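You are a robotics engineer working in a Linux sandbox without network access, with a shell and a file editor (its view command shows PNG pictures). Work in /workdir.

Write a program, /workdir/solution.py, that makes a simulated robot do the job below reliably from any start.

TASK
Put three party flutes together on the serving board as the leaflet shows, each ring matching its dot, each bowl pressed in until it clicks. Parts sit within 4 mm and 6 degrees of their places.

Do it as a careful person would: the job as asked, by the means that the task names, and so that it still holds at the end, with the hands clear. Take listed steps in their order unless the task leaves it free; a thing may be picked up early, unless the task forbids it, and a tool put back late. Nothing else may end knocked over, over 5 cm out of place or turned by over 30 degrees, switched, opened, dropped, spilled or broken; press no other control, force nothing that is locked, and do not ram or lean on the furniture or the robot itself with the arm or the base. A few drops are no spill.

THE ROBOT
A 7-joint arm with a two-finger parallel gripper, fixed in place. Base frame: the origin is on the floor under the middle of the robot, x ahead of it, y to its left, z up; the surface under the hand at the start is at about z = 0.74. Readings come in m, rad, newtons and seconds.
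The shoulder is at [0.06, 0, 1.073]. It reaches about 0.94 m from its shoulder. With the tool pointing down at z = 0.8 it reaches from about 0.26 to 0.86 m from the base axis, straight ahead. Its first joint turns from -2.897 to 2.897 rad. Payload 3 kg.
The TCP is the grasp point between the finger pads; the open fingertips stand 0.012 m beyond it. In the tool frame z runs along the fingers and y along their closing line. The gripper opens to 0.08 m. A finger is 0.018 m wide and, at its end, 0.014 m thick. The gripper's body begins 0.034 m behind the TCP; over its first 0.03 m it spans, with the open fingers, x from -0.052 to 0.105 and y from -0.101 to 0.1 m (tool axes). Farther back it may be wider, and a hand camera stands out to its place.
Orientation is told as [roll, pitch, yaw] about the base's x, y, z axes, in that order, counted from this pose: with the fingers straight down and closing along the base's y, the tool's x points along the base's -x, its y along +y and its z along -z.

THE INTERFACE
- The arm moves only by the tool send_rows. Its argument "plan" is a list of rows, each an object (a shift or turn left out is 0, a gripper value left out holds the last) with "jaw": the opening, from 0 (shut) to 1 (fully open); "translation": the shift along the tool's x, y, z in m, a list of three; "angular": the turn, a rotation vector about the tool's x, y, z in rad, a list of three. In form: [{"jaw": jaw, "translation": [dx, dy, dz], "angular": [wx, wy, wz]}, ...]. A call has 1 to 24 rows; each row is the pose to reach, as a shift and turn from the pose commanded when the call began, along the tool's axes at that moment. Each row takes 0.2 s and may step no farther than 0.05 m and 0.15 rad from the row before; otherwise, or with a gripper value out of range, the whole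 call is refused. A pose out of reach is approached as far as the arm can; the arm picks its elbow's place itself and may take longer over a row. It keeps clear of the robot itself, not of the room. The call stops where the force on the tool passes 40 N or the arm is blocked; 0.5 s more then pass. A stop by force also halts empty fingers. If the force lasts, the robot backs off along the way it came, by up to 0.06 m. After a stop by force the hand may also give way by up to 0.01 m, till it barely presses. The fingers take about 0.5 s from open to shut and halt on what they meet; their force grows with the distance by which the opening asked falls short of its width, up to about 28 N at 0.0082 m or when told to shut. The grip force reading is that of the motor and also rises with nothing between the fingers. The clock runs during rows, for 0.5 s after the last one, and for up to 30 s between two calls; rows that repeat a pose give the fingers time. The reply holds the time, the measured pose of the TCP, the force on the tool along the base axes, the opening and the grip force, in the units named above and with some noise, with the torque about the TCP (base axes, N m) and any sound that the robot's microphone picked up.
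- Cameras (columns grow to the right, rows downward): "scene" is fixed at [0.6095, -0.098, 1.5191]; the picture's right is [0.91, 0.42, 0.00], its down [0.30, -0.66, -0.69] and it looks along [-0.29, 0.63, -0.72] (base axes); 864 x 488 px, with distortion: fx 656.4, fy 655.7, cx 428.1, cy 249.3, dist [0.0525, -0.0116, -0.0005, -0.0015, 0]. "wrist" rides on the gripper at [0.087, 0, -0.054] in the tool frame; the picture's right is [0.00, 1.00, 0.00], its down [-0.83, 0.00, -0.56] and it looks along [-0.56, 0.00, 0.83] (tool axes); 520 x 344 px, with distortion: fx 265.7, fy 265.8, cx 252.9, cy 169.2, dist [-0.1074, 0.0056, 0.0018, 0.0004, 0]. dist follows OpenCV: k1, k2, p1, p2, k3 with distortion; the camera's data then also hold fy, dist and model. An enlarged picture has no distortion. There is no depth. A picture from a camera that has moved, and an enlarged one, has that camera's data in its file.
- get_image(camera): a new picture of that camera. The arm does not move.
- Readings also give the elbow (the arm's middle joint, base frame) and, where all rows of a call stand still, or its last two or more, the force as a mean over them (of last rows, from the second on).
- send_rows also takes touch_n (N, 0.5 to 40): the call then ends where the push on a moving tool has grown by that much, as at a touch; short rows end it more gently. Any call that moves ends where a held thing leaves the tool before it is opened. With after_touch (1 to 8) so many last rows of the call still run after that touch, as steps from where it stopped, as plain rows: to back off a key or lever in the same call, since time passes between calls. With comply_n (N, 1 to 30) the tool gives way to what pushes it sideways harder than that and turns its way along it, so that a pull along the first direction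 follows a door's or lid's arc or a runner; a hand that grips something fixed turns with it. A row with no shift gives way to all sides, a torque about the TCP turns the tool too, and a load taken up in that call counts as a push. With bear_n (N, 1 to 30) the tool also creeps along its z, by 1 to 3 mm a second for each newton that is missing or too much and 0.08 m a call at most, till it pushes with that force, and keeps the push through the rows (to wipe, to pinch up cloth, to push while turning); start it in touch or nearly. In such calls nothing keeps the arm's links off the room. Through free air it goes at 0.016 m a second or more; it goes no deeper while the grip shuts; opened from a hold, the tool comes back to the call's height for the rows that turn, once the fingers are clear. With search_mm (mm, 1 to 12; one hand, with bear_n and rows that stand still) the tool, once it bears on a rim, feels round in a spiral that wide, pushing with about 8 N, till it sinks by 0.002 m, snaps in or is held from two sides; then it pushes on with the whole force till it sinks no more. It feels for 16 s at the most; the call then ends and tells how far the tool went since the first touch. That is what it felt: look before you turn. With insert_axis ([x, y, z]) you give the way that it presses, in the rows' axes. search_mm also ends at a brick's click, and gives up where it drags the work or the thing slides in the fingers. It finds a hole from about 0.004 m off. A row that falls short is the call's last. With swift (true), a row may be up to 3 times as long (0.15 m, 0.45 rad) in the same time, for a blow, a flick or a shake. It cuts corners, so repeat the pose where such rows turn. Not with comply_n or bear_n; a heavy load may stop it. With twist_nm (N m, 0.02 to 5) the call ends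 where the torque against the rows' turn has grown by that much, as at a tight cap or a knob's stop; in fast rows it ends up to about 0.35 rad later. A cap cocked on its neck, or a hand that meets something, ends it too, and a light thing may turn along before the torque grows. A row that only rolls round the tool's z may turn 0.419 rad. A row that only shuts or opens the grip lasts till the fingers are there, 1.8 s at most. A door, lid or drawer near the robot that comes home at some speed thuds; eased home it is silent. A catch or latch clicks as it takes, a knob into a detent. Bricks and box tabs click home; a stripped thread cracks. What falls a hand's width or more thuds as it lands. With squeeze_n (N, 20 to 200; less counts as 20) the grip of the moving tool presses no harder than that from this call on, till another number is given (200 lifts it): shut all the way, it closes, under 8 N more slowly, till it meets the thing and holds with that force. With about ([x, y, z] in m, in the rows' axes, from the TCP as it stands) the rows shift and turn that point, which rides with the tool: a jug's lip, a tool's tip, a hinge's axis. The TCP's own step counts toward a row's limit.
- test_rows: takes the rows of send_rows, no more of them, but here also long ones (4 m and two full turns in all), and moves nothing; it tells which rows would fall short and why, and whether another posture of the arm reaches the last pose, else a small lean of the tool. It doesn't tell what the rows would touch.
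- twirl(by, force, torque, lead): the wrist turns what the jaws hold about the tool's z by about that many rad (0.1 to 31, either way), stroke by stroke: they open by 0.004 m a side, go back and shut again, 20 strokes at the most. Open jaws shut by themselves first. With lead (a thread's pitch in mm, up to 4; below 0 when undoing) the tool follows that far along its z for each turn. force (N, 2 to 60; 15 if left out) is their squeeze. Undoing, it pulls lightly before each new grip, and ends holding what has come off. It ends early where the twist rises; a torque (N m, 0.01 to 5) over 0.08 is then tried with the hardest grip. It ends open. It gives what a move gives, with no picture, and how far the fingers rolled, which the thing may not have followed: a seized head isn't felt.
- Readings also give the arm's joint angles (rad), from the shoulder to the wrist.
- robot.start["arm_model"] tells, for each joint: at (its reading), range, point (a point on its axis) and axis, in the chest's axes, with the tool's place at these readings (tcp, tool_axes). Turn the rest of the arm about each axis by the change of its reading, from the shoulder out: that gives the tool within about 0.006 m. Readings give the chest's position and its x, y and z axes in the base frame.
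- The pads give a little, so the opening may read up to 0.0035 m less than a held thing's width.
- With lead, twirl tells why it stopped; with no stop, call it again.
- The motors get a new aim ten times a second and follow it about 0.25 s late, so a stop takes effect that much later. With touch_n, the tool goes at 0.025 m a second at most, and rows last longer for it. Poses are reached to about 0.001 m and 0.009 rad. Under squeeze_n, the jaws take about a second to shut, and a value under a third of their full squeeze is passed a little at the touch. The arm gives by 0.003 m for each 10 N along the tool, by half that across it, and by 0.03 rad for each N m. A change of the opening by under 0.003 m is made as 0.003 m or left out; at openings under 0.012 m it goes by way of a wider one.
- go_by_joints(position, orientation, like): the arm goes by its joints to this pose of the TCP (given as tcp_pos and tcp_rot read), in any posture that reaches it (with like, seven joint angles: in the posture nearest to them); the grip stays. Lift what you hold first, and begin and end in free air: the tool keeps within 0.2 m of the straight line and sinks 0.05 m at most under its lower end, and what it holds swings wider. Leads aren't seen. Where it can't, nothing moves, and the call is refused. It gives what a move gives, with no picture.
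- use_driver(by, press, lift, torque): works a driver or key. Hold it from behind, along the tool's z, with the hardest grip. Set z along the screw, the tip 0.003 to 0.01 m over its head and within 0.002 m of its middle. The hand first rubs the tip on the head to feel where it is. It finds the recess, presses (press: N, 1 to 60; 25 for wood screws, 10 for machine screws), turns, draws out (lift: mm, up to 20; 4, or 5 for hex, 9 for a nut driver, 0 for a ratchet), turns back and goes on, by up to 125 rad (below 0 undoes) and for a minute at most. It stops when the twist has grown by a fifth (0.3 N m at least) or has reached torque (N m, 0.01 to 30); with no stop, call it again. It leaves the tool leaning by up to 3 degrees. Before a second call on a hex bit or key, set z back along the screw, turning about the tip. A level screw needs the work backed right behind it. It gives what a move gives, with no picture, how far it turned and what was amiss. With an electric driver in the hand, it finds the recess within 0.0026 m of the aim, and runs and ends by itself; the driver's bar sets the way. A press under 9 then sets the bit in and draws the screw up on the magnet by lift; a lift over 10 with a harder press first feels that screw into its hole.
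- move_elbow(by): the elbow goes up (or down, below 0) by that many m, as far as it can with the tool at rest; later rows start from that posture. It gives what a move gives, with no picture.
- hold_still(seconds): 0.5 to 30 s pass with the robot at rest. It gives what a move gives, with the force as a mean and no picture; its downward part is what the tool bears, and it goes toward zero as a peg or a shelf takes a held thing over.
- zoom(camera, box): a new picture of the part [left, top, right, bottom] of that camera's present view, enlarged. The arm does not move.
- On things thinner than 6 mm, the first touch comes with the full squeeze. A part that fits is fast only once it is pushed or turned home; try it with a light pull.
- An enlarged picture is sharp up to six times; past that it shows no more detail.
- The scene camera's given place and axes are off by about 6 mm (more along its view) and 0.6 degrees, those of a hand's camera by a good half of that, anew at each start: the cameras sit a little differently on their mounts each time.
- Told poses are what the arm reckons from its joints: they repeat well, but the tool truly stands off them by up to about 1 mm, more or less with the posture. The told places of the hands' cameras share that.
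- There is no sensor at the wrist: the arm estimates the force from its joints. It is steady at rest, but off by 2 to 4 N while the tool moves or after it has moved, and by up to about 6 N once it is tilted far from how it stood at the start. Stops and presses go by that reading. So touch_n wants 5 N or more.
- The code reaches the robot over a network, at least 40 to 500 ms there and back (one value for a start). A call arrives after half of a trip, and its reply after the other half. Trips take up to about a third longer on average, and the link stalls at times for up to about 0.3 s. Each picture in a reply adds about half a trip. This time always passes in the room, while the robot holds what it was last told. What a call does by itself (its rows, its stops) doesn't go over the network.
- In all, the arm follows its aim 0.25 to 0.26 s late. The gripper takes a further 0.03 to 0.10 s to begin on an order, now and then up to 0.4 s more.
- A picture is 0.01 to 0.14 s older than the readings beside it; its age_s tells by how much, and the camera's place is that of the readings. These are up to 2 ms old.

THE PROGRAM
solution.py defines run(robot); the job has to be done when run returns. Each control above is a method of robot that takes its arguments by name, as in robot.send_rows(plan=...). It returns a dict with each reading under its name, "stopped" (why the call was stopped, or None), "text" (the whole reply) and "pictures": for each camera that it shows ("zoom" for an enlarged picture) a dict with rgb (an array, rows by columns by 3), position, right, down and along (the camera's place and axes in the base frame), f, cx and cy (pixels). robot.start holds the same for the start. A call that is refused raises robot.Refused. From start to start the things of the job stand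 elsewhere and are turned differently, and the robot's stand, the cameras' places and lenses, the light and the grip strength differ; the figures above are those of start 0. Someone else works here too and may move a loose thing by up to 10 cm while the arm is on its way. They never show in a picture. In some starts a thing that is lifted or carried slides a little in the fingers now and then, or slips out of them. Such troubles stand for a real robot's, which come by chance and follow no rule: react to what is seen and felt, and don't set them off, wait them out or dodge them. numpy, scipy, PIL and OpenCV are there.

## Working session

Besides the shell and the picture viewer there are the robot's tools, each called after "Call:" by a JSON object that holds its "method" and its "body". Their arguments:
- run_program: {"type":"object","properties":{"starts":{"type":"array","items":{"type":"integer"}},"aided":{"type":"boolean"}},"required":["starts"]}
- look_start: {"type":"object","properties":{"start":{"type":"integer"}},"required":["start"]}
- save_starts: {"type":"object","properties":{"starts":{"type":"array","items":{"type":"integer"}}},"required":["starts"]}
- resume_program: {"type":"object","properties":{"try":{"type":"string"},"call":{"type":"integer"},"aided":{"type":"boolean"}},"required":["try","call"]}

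Start 0 reads:
clock: 0.0
tcp_pos: [0.0062, 0.433, 1.0686]
tcp_rot: [0.0, 0.0, 0.005]
ft_force: [0.0, 0.0, 0.0]
torque: [0.0, 0.0, 0.0]
grip_width: 0.0801
gripper_force: 0.1
joint angles: [1.042, -0.405, 0.609, 2.424, 0.26, 1.072, 1.48]
elbow: [-0.0121, -0.0301, 1.3898]
chest position: [-0.0, 0.0, 1.073]
chest axes: [[1.0, -0.0002, 0.0], [0.0002, 1.0, 0.0], [0.0, 0.0, 1.0]]
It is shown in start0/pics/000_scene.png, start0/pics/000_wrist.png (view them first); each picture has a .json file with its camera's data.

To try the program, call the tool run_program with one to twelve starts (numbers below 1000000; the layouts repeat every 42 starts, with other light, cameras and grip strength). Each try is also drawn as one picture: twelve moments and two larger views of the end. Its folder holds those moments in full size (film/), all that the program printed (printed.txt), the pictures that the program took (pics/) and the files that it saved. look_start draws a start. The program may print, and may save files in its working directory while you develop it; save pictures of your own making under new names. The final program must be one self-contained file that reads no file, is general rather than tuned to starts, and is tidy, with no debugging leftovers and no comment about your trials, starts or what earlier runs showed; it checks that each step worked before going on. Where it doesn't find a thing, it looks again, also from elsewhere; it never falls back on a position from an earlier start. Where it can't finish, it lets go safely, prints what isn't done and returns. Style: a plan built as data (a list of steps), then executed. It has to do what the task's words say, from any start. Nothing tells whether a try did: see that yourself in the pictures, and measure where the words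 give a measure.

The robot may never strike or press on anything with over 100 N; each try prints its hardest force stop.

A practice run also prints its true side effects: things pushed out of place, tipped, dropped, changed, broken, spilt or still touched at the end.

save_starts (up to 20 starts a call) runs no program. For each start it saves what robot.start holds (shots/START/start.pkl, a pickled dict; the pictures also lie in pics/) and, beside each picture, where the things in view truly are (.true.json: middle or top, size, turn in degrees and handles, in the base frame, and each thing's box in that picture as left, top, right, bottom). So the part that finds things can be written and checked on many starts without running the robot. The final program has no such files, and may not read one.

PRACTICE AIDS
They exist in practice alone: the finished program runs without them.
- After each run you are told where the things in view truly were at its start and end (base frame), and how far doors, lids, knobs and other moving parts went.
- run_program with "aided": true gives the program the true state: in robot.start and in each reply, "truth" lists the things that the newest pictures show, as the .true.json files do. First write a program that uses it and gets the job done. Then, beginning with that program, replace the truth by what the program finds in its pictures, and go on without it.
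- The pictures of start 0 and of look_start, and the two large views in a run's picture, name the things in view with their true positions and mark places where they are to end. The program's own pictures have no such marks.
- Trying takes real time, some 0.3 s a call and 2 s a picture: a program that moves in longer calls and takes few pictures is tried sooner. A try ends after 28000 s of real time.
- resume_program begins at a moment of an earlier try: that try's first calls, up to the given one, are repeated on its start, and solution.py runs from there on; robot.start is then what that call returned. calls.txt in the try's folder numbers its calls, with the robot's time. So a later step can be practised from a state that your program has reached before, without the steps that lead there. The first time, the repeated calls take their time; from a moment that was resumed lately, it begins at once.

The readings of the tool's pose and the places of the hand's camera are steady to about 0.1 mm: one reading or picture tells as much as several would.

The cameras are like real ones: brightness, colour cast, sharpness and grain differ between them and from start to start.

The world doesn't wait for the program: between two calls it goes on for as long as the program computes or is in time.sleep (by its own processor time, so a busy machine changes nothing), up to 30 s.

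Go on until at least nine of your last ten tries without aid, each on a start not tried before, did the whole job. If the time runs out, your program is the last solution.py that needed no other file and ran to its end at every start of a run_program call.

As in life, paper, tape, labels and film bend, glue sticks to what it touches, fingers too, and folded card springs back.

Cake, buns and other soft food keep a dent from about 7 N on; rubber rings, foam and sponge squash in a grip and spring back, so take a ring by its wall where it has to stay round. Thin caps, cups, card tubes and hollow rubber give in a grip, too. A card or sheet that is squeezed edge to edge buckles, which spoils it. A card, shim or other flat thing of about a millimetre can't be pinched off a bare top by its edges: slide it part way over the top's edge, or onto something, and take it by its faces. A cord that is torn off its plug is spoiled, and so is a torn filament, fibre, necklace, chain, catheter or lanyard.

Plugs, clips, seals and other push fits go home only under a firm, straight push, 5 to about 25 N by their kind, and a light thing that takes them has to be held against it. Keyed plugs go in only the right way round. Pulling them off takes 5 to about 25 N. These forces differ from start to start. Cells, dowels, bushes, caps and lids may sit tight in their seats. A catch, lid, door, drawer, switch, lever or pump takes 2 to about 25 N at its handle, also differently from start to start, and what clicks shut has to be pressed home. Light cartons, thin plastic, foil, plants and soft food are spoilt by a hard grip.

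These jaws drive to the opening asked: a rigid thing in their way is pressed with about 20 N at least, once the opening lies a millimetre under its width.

```bash
cd /workdir; ls -laR . | head -50; cat start0/pics/*.json; nproc; free -g; python3 -c "import cv2, scipy, numpy; print(cv2.__version__, scipy.__version__, numpy.__version__)"
```

```text
.:
total 16
drwxr-xr-x  4 agent agent 4096 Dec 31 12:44 .
drwxr-xr-x 22 root  root  4096 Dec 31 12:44 ..
drwxr-xr-x  2 agent agent 4096 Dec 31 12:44 pics
drwxr-xr-x  3 agent agent 4096 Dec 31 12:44 start0

./pics:
total 8
drwxr-xr-x 2 agent agent 4096 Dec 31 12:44 .
drwxr-xr-x 4 agent agent 4096 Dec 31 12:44 ..

./start0:
total 12
drwxr-xr-x 3 agent agent 4096 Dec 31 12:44 .
drwxr-xr-x 4 agent agent 4096 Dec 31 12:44 ..
drwxr-xr-x 2 agent agent 4096 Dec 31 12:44 pics

./start0/pics:
total 832
drwxr-xr-x 2 agent agent   4096 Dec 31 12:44 .
drwxr-xr-x 3 agent agent   4096 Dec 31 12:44 ..
-rw-r--r-- 1 agent agent    276 Jan  1  1970 000_scene.json
-rw-r--r-- 1 agent agent 608364 Jan  1  1970 000_scene.png
-rw-r--r-- 1 agent agent    274 Jan  1  1970 000_wrist.json
-rw-r--r-- 1 agent agent 225075 Jan  1  1970 000_wrist.png
{"position": [0.6095, -0.098, 1.5191], "right": [0.9087, 0.4174, 0.0], "down": [0.3025, -0.6587, -0.6889], "along": [-0.2875, 0.626, -0.7249], "f": 656.4, "cx": 428.1, "cy": 249.3, "fy": 655.7, "dist": [0.0525, -0.0116, -0.0005, -0.0015, 0], "model": "radial", "age_s": 0.102}{"position": [-0.0801, 0.4329, 1.1221], "right": [-0.0055, 1.0, 0.0003], "down": [0.8267, 0.0044, 0.5628], "along": [0.5628, 0.0034, -0.8267], "f": 265.7, "cx": 252.9, "cy": 169.2, "fy": 265.8, "dist": [-0.1074, 0.0056, 0.0018, 0.0004, 0], "model": "radial", "age_s": 0.035}2
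               total        used        free      shared  buff/cache   available
Mem:               3           0           3           0           0           3
Swap:              0           0           0
4.12.0 1.16.1 2.3.5
```

View /workdir/start0/pics/000_scene.png

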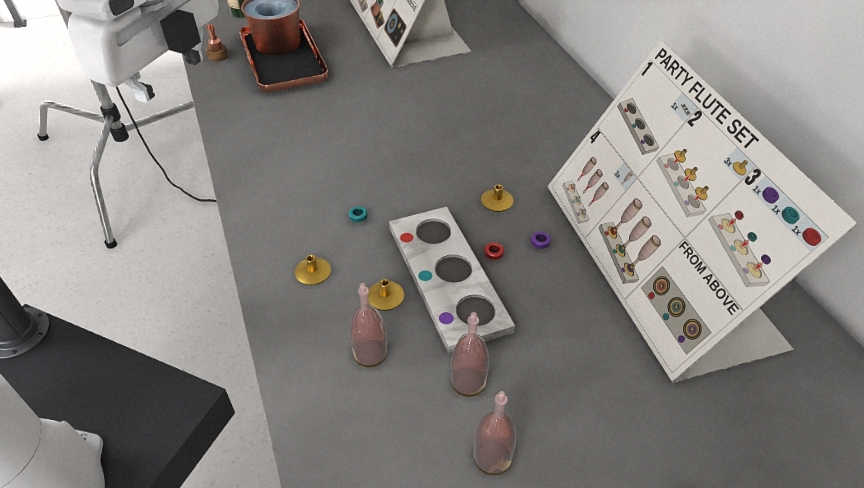

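View /workdir/start0/pics/000_wrist.png

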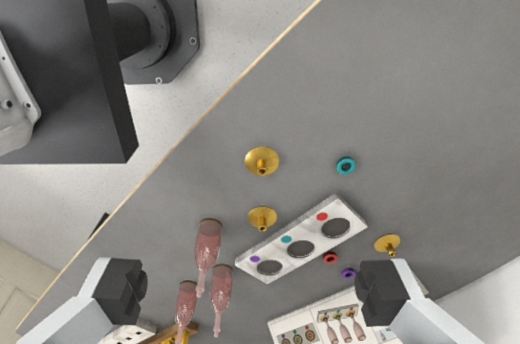

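Call:
{"method": "save_starts", "body": {"starts": [0,1,2,3,4,5,6,7,8,9,10,11,12,13,14,15,16,17,18,19]}}

```text
shots/0: start.pkl, 
shots/1: start.pkl, pics/000_scene.true.json, pics/000_wrist.true.json
shots/2: start.pkl, 
shots/3: start.pkl, pics/000_scene.true.json, pics/000_wrist.true.json
shots/4: start.pkl, 
shots/5: start.pkl, pics/000_scene.true.json, pics/000_wrist.true.json
shots/6: start.pkl, 
shots/7: start.pkl, pics/000_scene.true.json, pics/000_wrist.true.json
shots/8: start.pkl, pics/000_scene.true.json, pics/000_wrist.true.json
shots/9: start.pkl, 
shots/10: start.pkl, 
shots/11: start.pkl, pics/000_scene.true.json, pics/000_wrist.true.json
shots/12: start.pkl, 
shots/13: start.pkl, 
shots/14: start.pkl, pics/000_scene.true.json, pics/000_wrist.true.json
shots/15: start.pkl, 
shots/16: start.pkl, pics/000_scene.true.json, pics/000_wrist.true.json
shots/17: start.pkl, 
shots/18: start.pkl, 
shots/19: start.pkl, pics/000_scene.true.json, pics/000_wrist.true.json
```

Call:
{"method": "look_start", "body": {"start": 0}}

```text
clock: 0.0
tcp_pos: [0.0062, 0.433, 1.0686]
tcp_rot: [0.0, 0.0, 0.005]
ft_force: [0.0, 0.0, 0.0]
torque: [0.0, 0.0, 0.0]
grip_width: 0.0801
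gripper_force: 0.1
joint angles: [1.042, -0.405, 0.609, 2.424, 0.26, 1.072, 1.48]
elbow: [-0.0121, -0.0301, 1.3898]
chest position: [-0.0, 0.0, 1.073]
chest axes: [[1.0, -0.0002, 0.0], [0.0002, 1.0, 0.0], [0.0, 0.0, 1.0]]
pictures: runs/002_start0/pics/000_scene.png, runs/002_start0/pics/000_wrist.png
```

```bash
cd /workdir; ls -R shots/0 shots/1 runs; cat shots/1/pics/000_scene.true.json; echo; cat shots/1/pics/000_wrist.true.json; python3 -c "
import pickle
d=pickle.load(open('shots/1/start.pkl','rb'))
for k,v in d.items():
    if k=='pictures':
        for c,p in v.items(): print(c,{a:(b if a!='rgb' else b.shape) for a,b in p.items()})
    else: print(k,v)
"
```

```text
runs:
002_start0

runs/002_start0:
pics

runs/002_start0/pics:
000_scene.json
000_scene.png
000_wrist.json
000_wrist.png

shots/0:
pics
start.pkl

shots/0/pics:
000_scene.json
000_scene.png
000_wrist.json
000_wrist.png

shots/1:
pics
start.pkl

shots/1/pics:
000_scene.json
000_scene.png
000_scene.true.json
000_wrist.json
000_wrist.png
000_wrist.true.json
{"time_s": 0.0, "things": [{"name": "serving board", "centre": [0.472, 0.127, 0.749], "size": [0.27, 0.104, 0.018], "yaw": 7.0, "tilt": 0, "foot_top_z": [0.74, 0.758], "box": [340, 216, 494, 273]}, {"name": "flute foot", "centre": [0.444, 0.262, 0.756], "size": [0.057, 0.057, 0.032], "yaw": 141.0, "tilt": 0, "foot_top_z": [0.74, 0.772], "box": [413, 286, 447, 315]}, {"name": "red marker ring", "centre": [0.514, 0.001, 0.745], "size": [0.031, 0.031, 0.011], "yaw": -84.0, "tilt": 0, "foot_top_z": [0.74, 0.751], "box": [388, 195, 404, 208]}, {"name": "flute foot", "centre": [0.534, 0.49, 0.756], "size": [0.057, 0.057, 0.032], "yaw": -18.0, "tilt": 0, "foot_top_z": [0.74, 0.772], "box": [339, 409, 382, 450]}, {"name": "teal marker ring", "centre": [0.336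, 0.32, 0.745], "size": [0.031, 0.031, 0.011], "yaw": -5.0, "tilt": 0, "foot_top_z": [0.74, 0.751], "box": [489, 319, 509, 338]}, {"name": "flute foot", "centre": [0.557, 0.274, 0.756], "size": [0.057, 0.057, 0.032], "yaw": 63.0, "tilt": 0, "foot_top_z": [0.74, 0.772], "box": [344, 291, 379, 320]}, {"name": "purple marker ring", "centre": [0.593, 0.376, 0.745], "size": [0.031, 0.031, 0.011], "yaw": -35.0, "tilt": 0, "foot_top_z": [0.74, 0.751], "box": [318, 347, 340, 367]}, {"name": "flute bowl", "centre": [0.457, -0.084, 0.816], "size": [0.048, 0.048, 0.152], "yaw": -68.0, "tilt": 180, "foot_top_z": [0.74, 0.892], "box": [412, 113, 437, 186]}, {"name": "flute bowl", "centre": [0.6, -0.165, 0.816], "size": [0.048, 0.048, 0.152], "yaw": -122.0, "tilt": 180, "foot_top_z": [0.74, 0.892], "box": [347, 101, 372, 163]}, {"name": "flute bowl", "centre": [0.579, -0.067, 0.816], "size": [0.048, 0.048, 0.152], "yaw": -96.0, "tilt": 180, "foot_top_z": [0.74, 0.892], "box": [353, 119, 378, 190]}, {"name": "flute leaflet", "centre": [0.881, 0.17, 0.873], "size": [0.42, 0.193, 0.265], "yaw": -98.0, "tilt": 0, "foot_top_z": [0.74, 1.005], "box": [-24, 61, 277, 369]}]}
{"time_s": 0.0, "things": [{"name": "serving board", "centre": [0.472, 0.127, 0.749], "size": [0.27, 0.104, 0.018], "yaw": 7.0, "tilt": 0, "foot_top_z": [0.74, 0.758], "box": [158, -43, 288, 157]}, {"name": "flute foot", "centre": [0.444, 0.262, 0.756], "size": [0.057, 0.057, 0.032], "yaw": 141.0, "tilt": 0, "foot_top_z": [0.74, 0.772], "box": [328, -10, 383, 49]}, {"name": "red marker ring", "centre": [0.514, 0.001, 0.745], "size": [0.031, 0.031, 0.011], "yaw": -84.0, "tilt": 0, "foot_top_z": [0.74, 0.751], "box": [118, 69, 145, 97]}, {"name": "flute foot", "centre": [0.534, 0.49, 0.756], "size": [0.057, 0.057, 0.032], "yaw":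 -18.0, "tilt": 0, "foot_top_z": [0.74, 0.772], "box": [477, 82, 518, 125]}, {"name": "teal marker ring", "centre": [0.336, 0.32, 0.745], "size": [0.031, 0.031, 0.011], "yaw": -5.0, "tilt": 0, "foot_top_z": [0.74, 0.751]}, {"name": "flute foot", "centre": [0.557, 0.274, 0.756], "size": [0.057, 0.057, 0.032], "yaw": 63.0, "tilt": 0, "foot_top_z": [0.74, 0.772], "box": [327, 91, 370, 134]}, {"name": "purple marker ring", "centre": [0.593, 0.376, 0.745], "size": [0.031, 0.031, 0.011], "yaw": -35.0, "tilt": 0, "foot_top_z": [0.74, 0.751], "box": [402, 130, 426, 152]}, {"name": "flute bowl", "centre": [0.457, -0.084, 0.816], "size": [0.048, 0.048, 0.152], "yaw": -68.0, "tilt": 180, "foot_top_z": [0.74, 0.892], "box": [-30, 15, 80, 83]}, {"name": "flute bowl", "centre": [0.6, -0.165, 0.816], "size": [0.048, 0.048, 0.152], "yaw": -122.0, "tilt": 180, "foot_top_z": [0.74, 0.892], "box": [-35, 129, 59, 221]}, {"name": "flute bowl", "centre": [0.579, -0.067, 0.816], "size": [0.048, 0.048, 0.152], "yaw": -96.0, "tilt": 180, "foot_top_z": [0.74, 0.892], "box": [23, 114, 115, 206]}, {"name": "flute leaflet", "centre": [0.881, 0.17, 0.873], "size": [0.42, 0.193, 0.265], "yaw": -98.0, "tilt": 0, "foot_top_z": [0.74, 1.005], "box": [115, 222, 400, 369]}]}stopped None
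text clock: 0.0
tcp_pos: [0.51, 0.153, 1.0093]
tcp_rot: [0.0, 0.0, 0.0]
ft_force: [0.0, 0.0, 0.0]
torque: [0.0, 0.0, 0.0]
grip_width: 0.08
gripper_force: 0.1
joint angles: [0.325, -0.136, 0.003, 2.398, 0.0, 0.88, 0.328]
elbow: [0.0971, 0.013, 1.397]
chest position: [-0.0, 0.0, 1.0728]
chest axes: [[1.0, 0.0, 0.0], [0.0, 1.0, 0.0], [0.0, 0.0, 1.0]]
clock 0.0
tcp_pos [0.51, 0.153, 1.0093]
tcp_rot [0.0, 0.0, 0.0]
ft_force [0.0, 0.0, 0.0]
torque [0.0, 0.0, 0.0]
grip_width 0.08
gripper_force 0.1
joint angles [0.325, -0.136, 0.003, 2.398, 0.0, 0.88, 0.328]
elbow [0.0971, 0.013, 1.397]
chest position [-0.0, 0.0, 1.0728]
chest axes [[1.0, 0.0, 0.0], [0.0, 1.0, 0.0], [0.0, 0.0, 1.0]]
scene {'position': array([0.4327, 0.866 , 1.4236]), 'right': array([-1.    , -0.0029,  0.    ]), 'down': array([-0.002 ,  0.6821, -0.7312]), 'along': array([ 0.0021, -0.7312, -0.6821]), 'f': 548.2, 'cx': 428.1, 'cy': 249.3, 'fy': 547.6, 'dist': array([ 0.0525, -0.0116, -0.0005, -0.0015,  0.    ]), 'model': 'radial', 'age_s': 0.085, 'rgb': (488, 864, 3)}
wrist {'position': array([0.424 , 0.1536, 1.0624]), 'right': array([7.e-04, 1.e+00, 1.e-04]), 'down': array([ 8.267e-01, -6.000e-04,  5.627e-01]), 'along': array([ 5.627e-01, -3.000e-04, -8.267e-01]), 'f': 265.7, 'cx': 252.9, 'cy': 169.2, 'fy': 265.8, 'dist': array([-0.1074,  0.0056,  0.0018,  0.0004,  0.    ]), 'model': 'radial', 'age_s': 0.101, 'rgb': (344, 520, 3)}
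arm_model {'at': [0.32481, -0.13666, 0.00297, 2.39843, 0.0007, 0.8793, 0.32725], 'range': [[-2.86234, 2.86234], [-1.72788, 1.72788], [-2.86234, 2.86234], [0.10472, 3.03687], [-2.86234, 2.86234], [-0.57596, 3.12414], [-3.64774, 2.07694]], 'point': [[0.06, 0.0, 0.0], [0.06, 0.0, 0.0], [0.0192, -0.0137, 0.3131], [0.0966, 0.0126, 0.3243], [0.4266, 0.1246, 0.1431], [0.4266, 0.1246, 0.1431], [0.5099, 0.153, 0.0362]], 'axis': [[0.0, 0.0, 1.0], [-0.3191, 0.9477, 0.0], [-0.1291, -0.0435, 0.9907], [-0.3218, 0.9468, -0.0004], [0.7297, 0.2477, -0.6373], [-0.3213, 0.947, 0.0002], [0.0004, 0.0003, -1.0]], 'slides': [False, False, False, False, False, False, False], 'tcp': [0.51, 0.153, -0.0638], 'tool_axes': [[-1.0, 0.0002, -0.0004], [0.0002, 1.0, 0.0003], [0.0004, 0.0003, -1.0]]}
```

View /workdir/runs/002_start0/pics/000_scene.png

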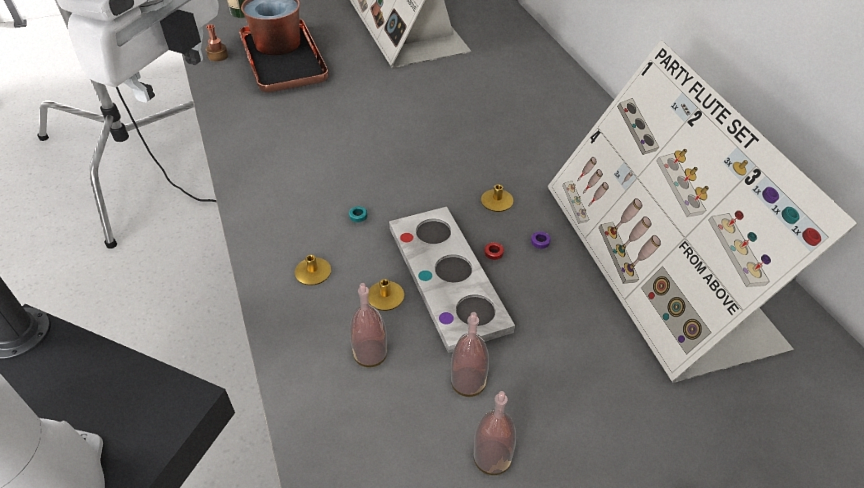

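```bash
cd /workdir; mkdir -p tmp; cat > tmp/mont.py <<'E'
import sys, cv2, numpy as np
def mont(files, cols, out, scale=1.0, labels=None):
    ims=[]
    for i,f in enumerate(files):
        im=cv2.imread(f) if isinstance(f,str) else f.copy()
        if scale!=1: im=cv2.resize(im,None,fx=scale,fy=scale,interpolation=cv2.INTER_AREA if scale<1 else cv2.INTER_CUBIC)
        if labels: cv2.putText(im,str(labels[i]),(5,20),0,0.7,(0,0,255),2)
        ims.append(im)
    h=max(i.shape[0] for i in ims); w=max(i.shape[1] for i in ims)
    rows=(len(ims)+cols-1)//cols
    M=np.zeros((rows*h,cols*w,3),np.uint8)
    for i,im in enumerate(ims):
        M[i//cols*h:i//cols*h+im.shape[0], i%cols*w:i%cols*w+im.shape[1]]=im
    cv2.imwrite(out,M)
E
python3 -c "
import sys; sys.path.insert(0,'tmp')
from mont import mont
mont([f'shots/{i}/pics/000_scene.png' for i in range(1,10)],3,'tmp/m1.png',0.75,list(range(1,10)))
mont([f'shots/{i}/pics/000_scene.png' for i in range(10,19)],3,'tmp/m2.png',0.75,list(range(10,19)))
mont([f'shots/{i}/pics/000_wrist.png' for i in range(0,20)],5,'tmp/m3.png',0.75,list(range(0,20)))
"
```

```text
(no output)
```

View /workdir/tmp/m1.png

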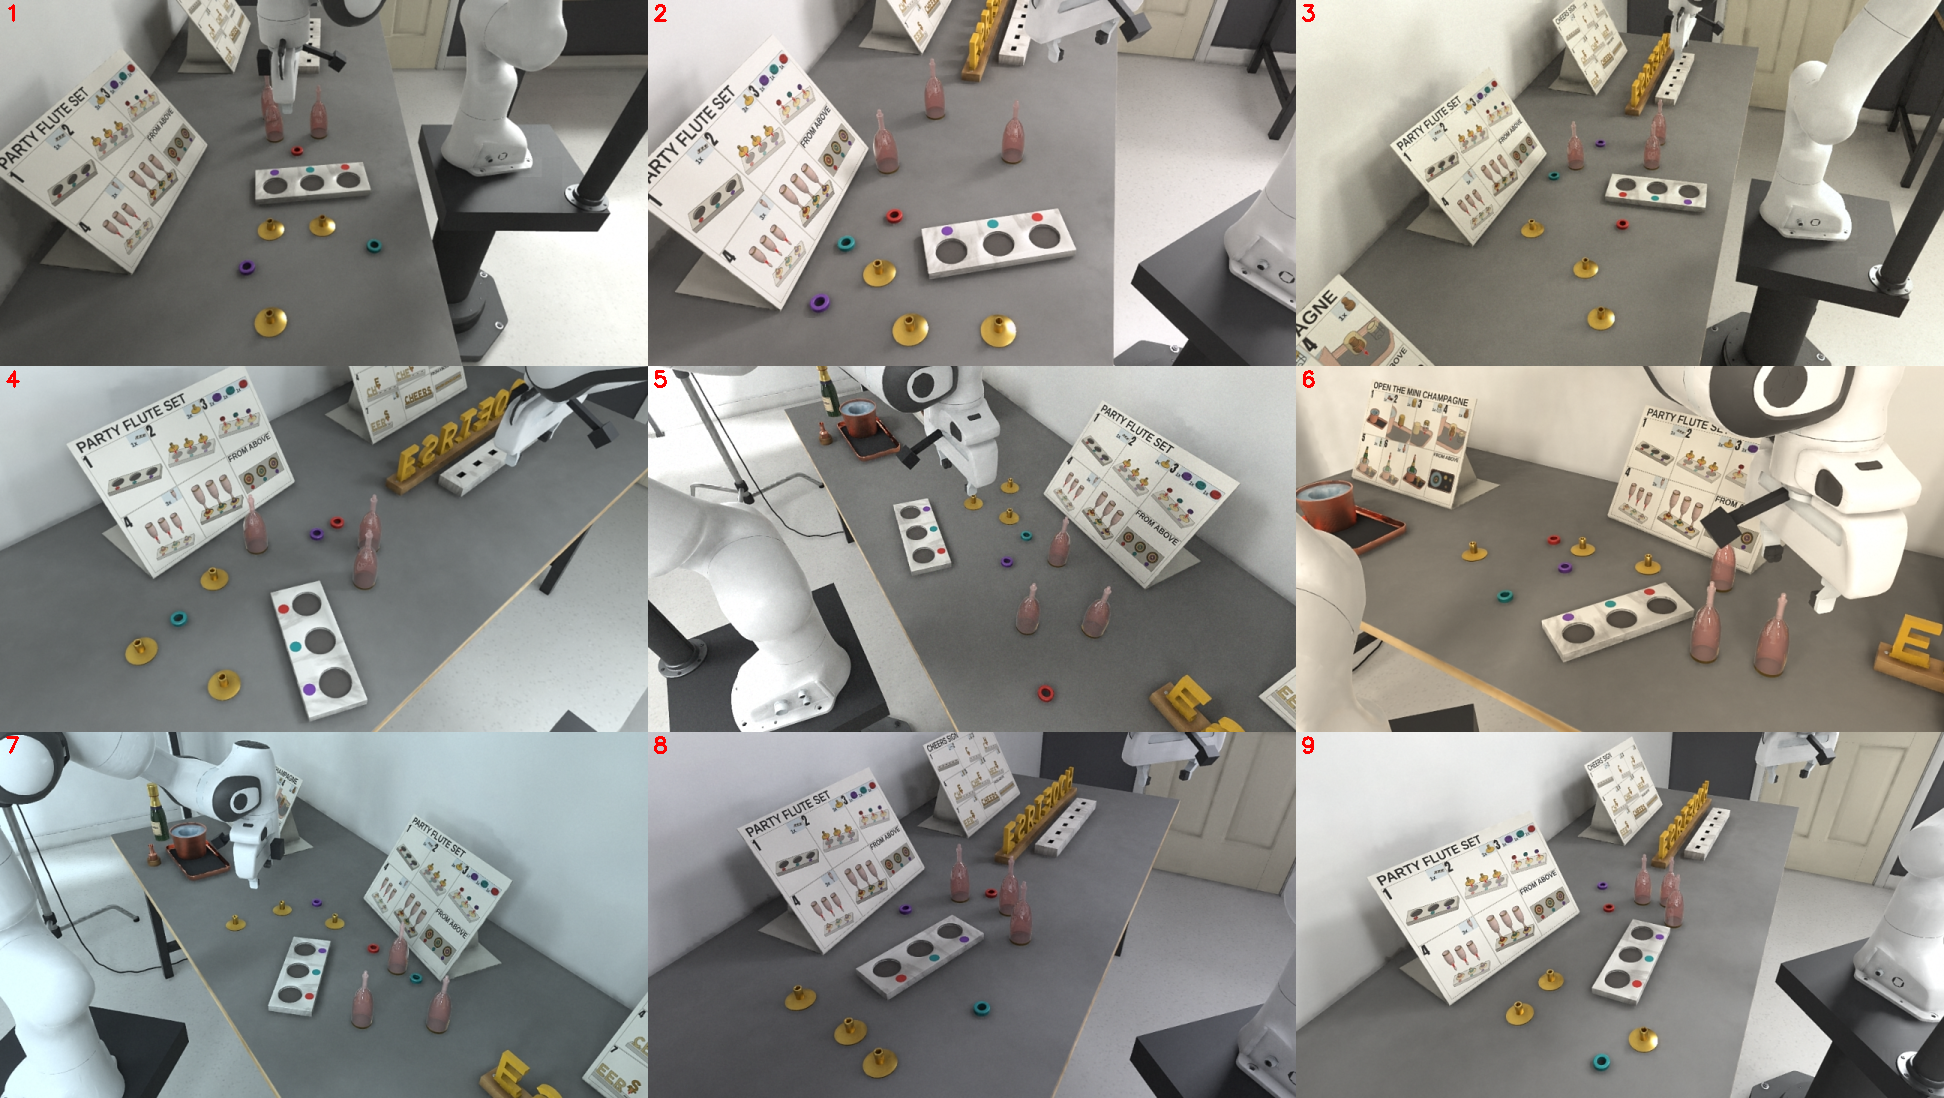

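View /workdir/tmp/m2.png

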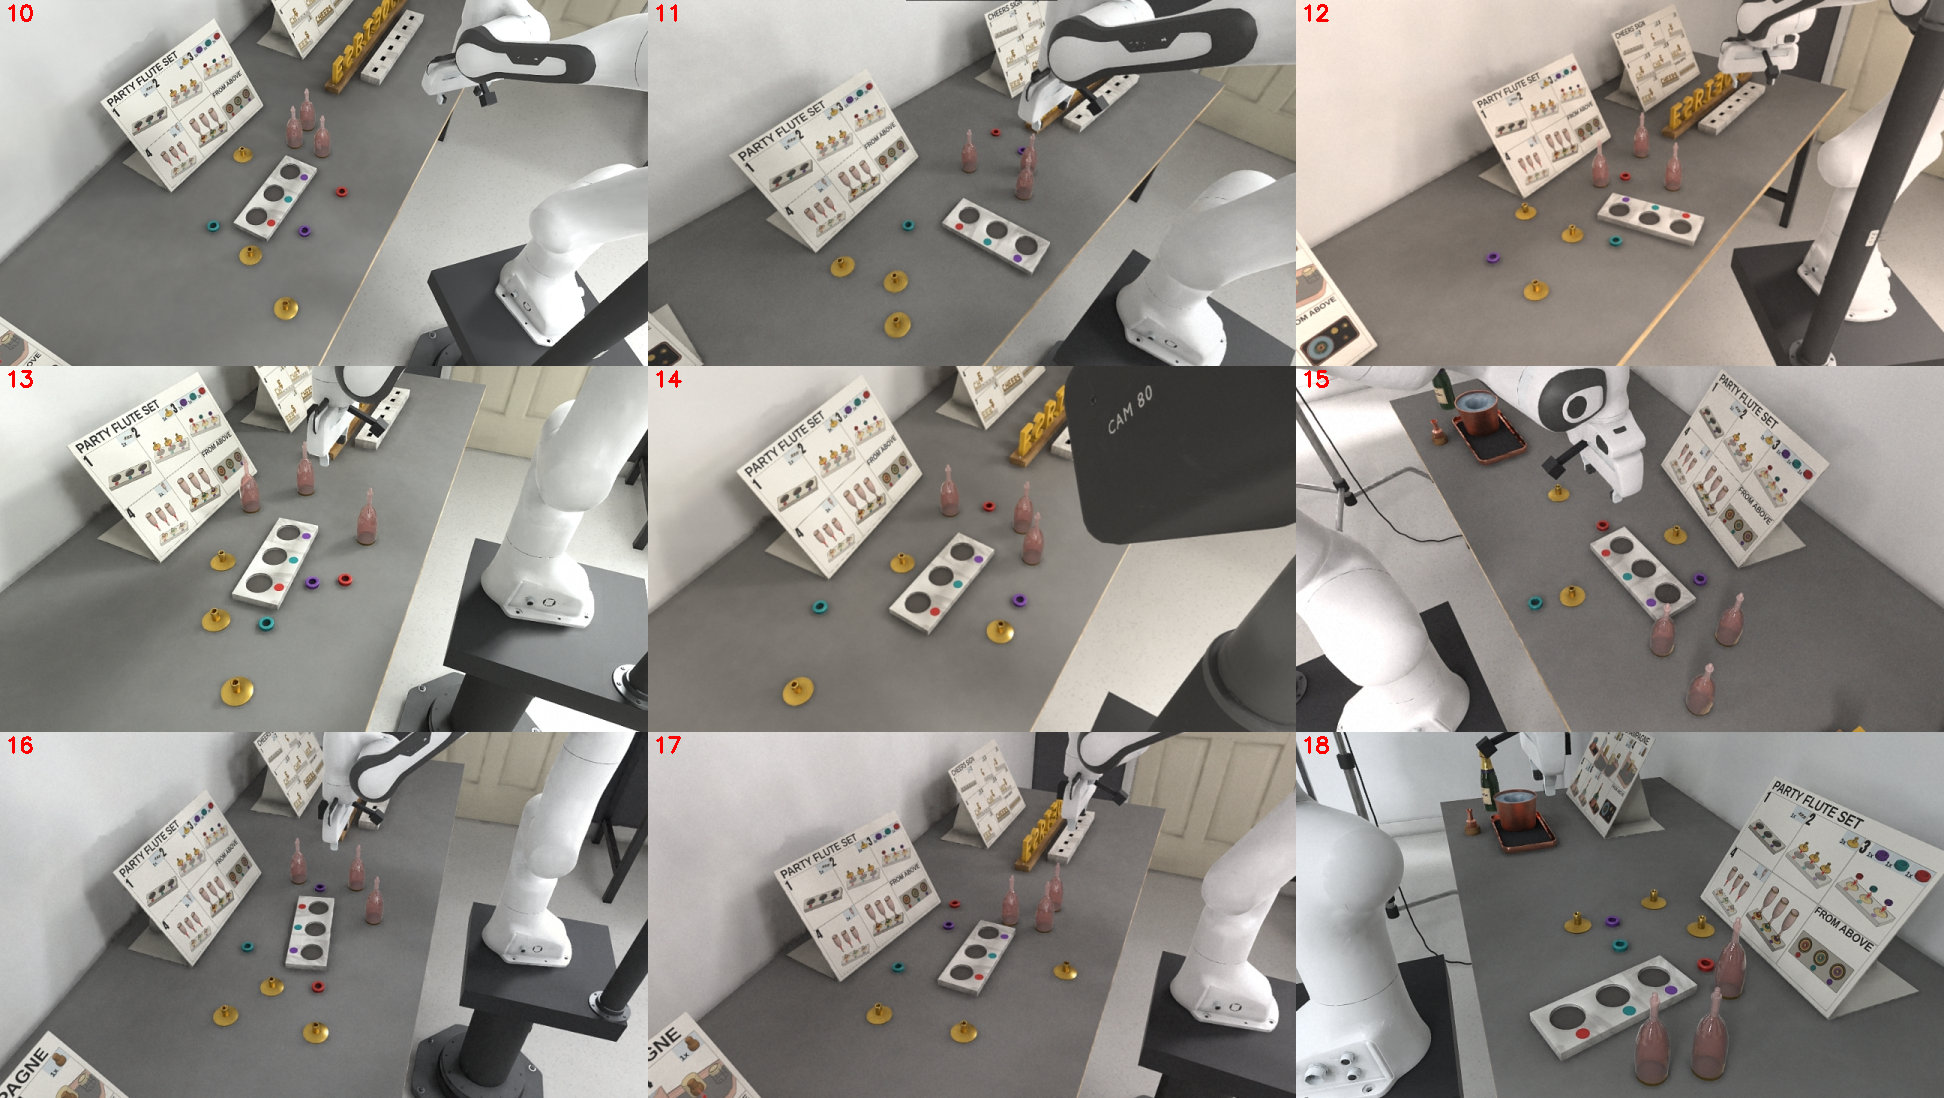

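Call:
{"method": "save_starts", "body": {"starts": [20,21,22,23,24,25,26,27,28,29,30,31,32,33,34,35,36,37,38,39]}}

```text
shots/20: start.pkl, 
shots/21: start.pkl, 
shots/22: start.pkl, pics/000_scene.true.json, pics/000_wrist.true.json
shots/23: start.pkl, pics/000_scene.true.json, pics/000_wrist.true.json
shots/24: start.pkl, 
shots/25: start.pkl, 
shots/26: start.pkl, pics/000_scene.true.json, pics/000_wrist.true.json
shots/27: start.pkl, pics/000_scene.true.json, pics/000_wrist.true.json
shots/28: start.pkl, pics/000_scene.true.json, pics/000_wrist.true.json
shots/29: start.pkl, 
shots/30: start.pkl, pics/000_scene.true.json, pics/000_wrist.true.json
shots/31: start.pkl, pics/000_scene.true.json, pics/000_wrist.true.json
shots/32: start.pkl, 
shots/33: start.pkl, pics/000_scene.true.json, pics/000_wrist.true.json
shots/34: start.pkl, pics/000_scene.true.json, pics/000_wrist.true.json
shots/35: start.pkl, 
shots/36: start.pkl, pics/000_scene.true.json, pics/000_wrist.true.json
shots/37: start.pkl, pics/000_scene.true.json, pics/000_wrist.true.json
shots/38: start.pkl, 
shots/39: start.pkl, pics/000_scene.true.json, pics/000_wrist.true.json
```

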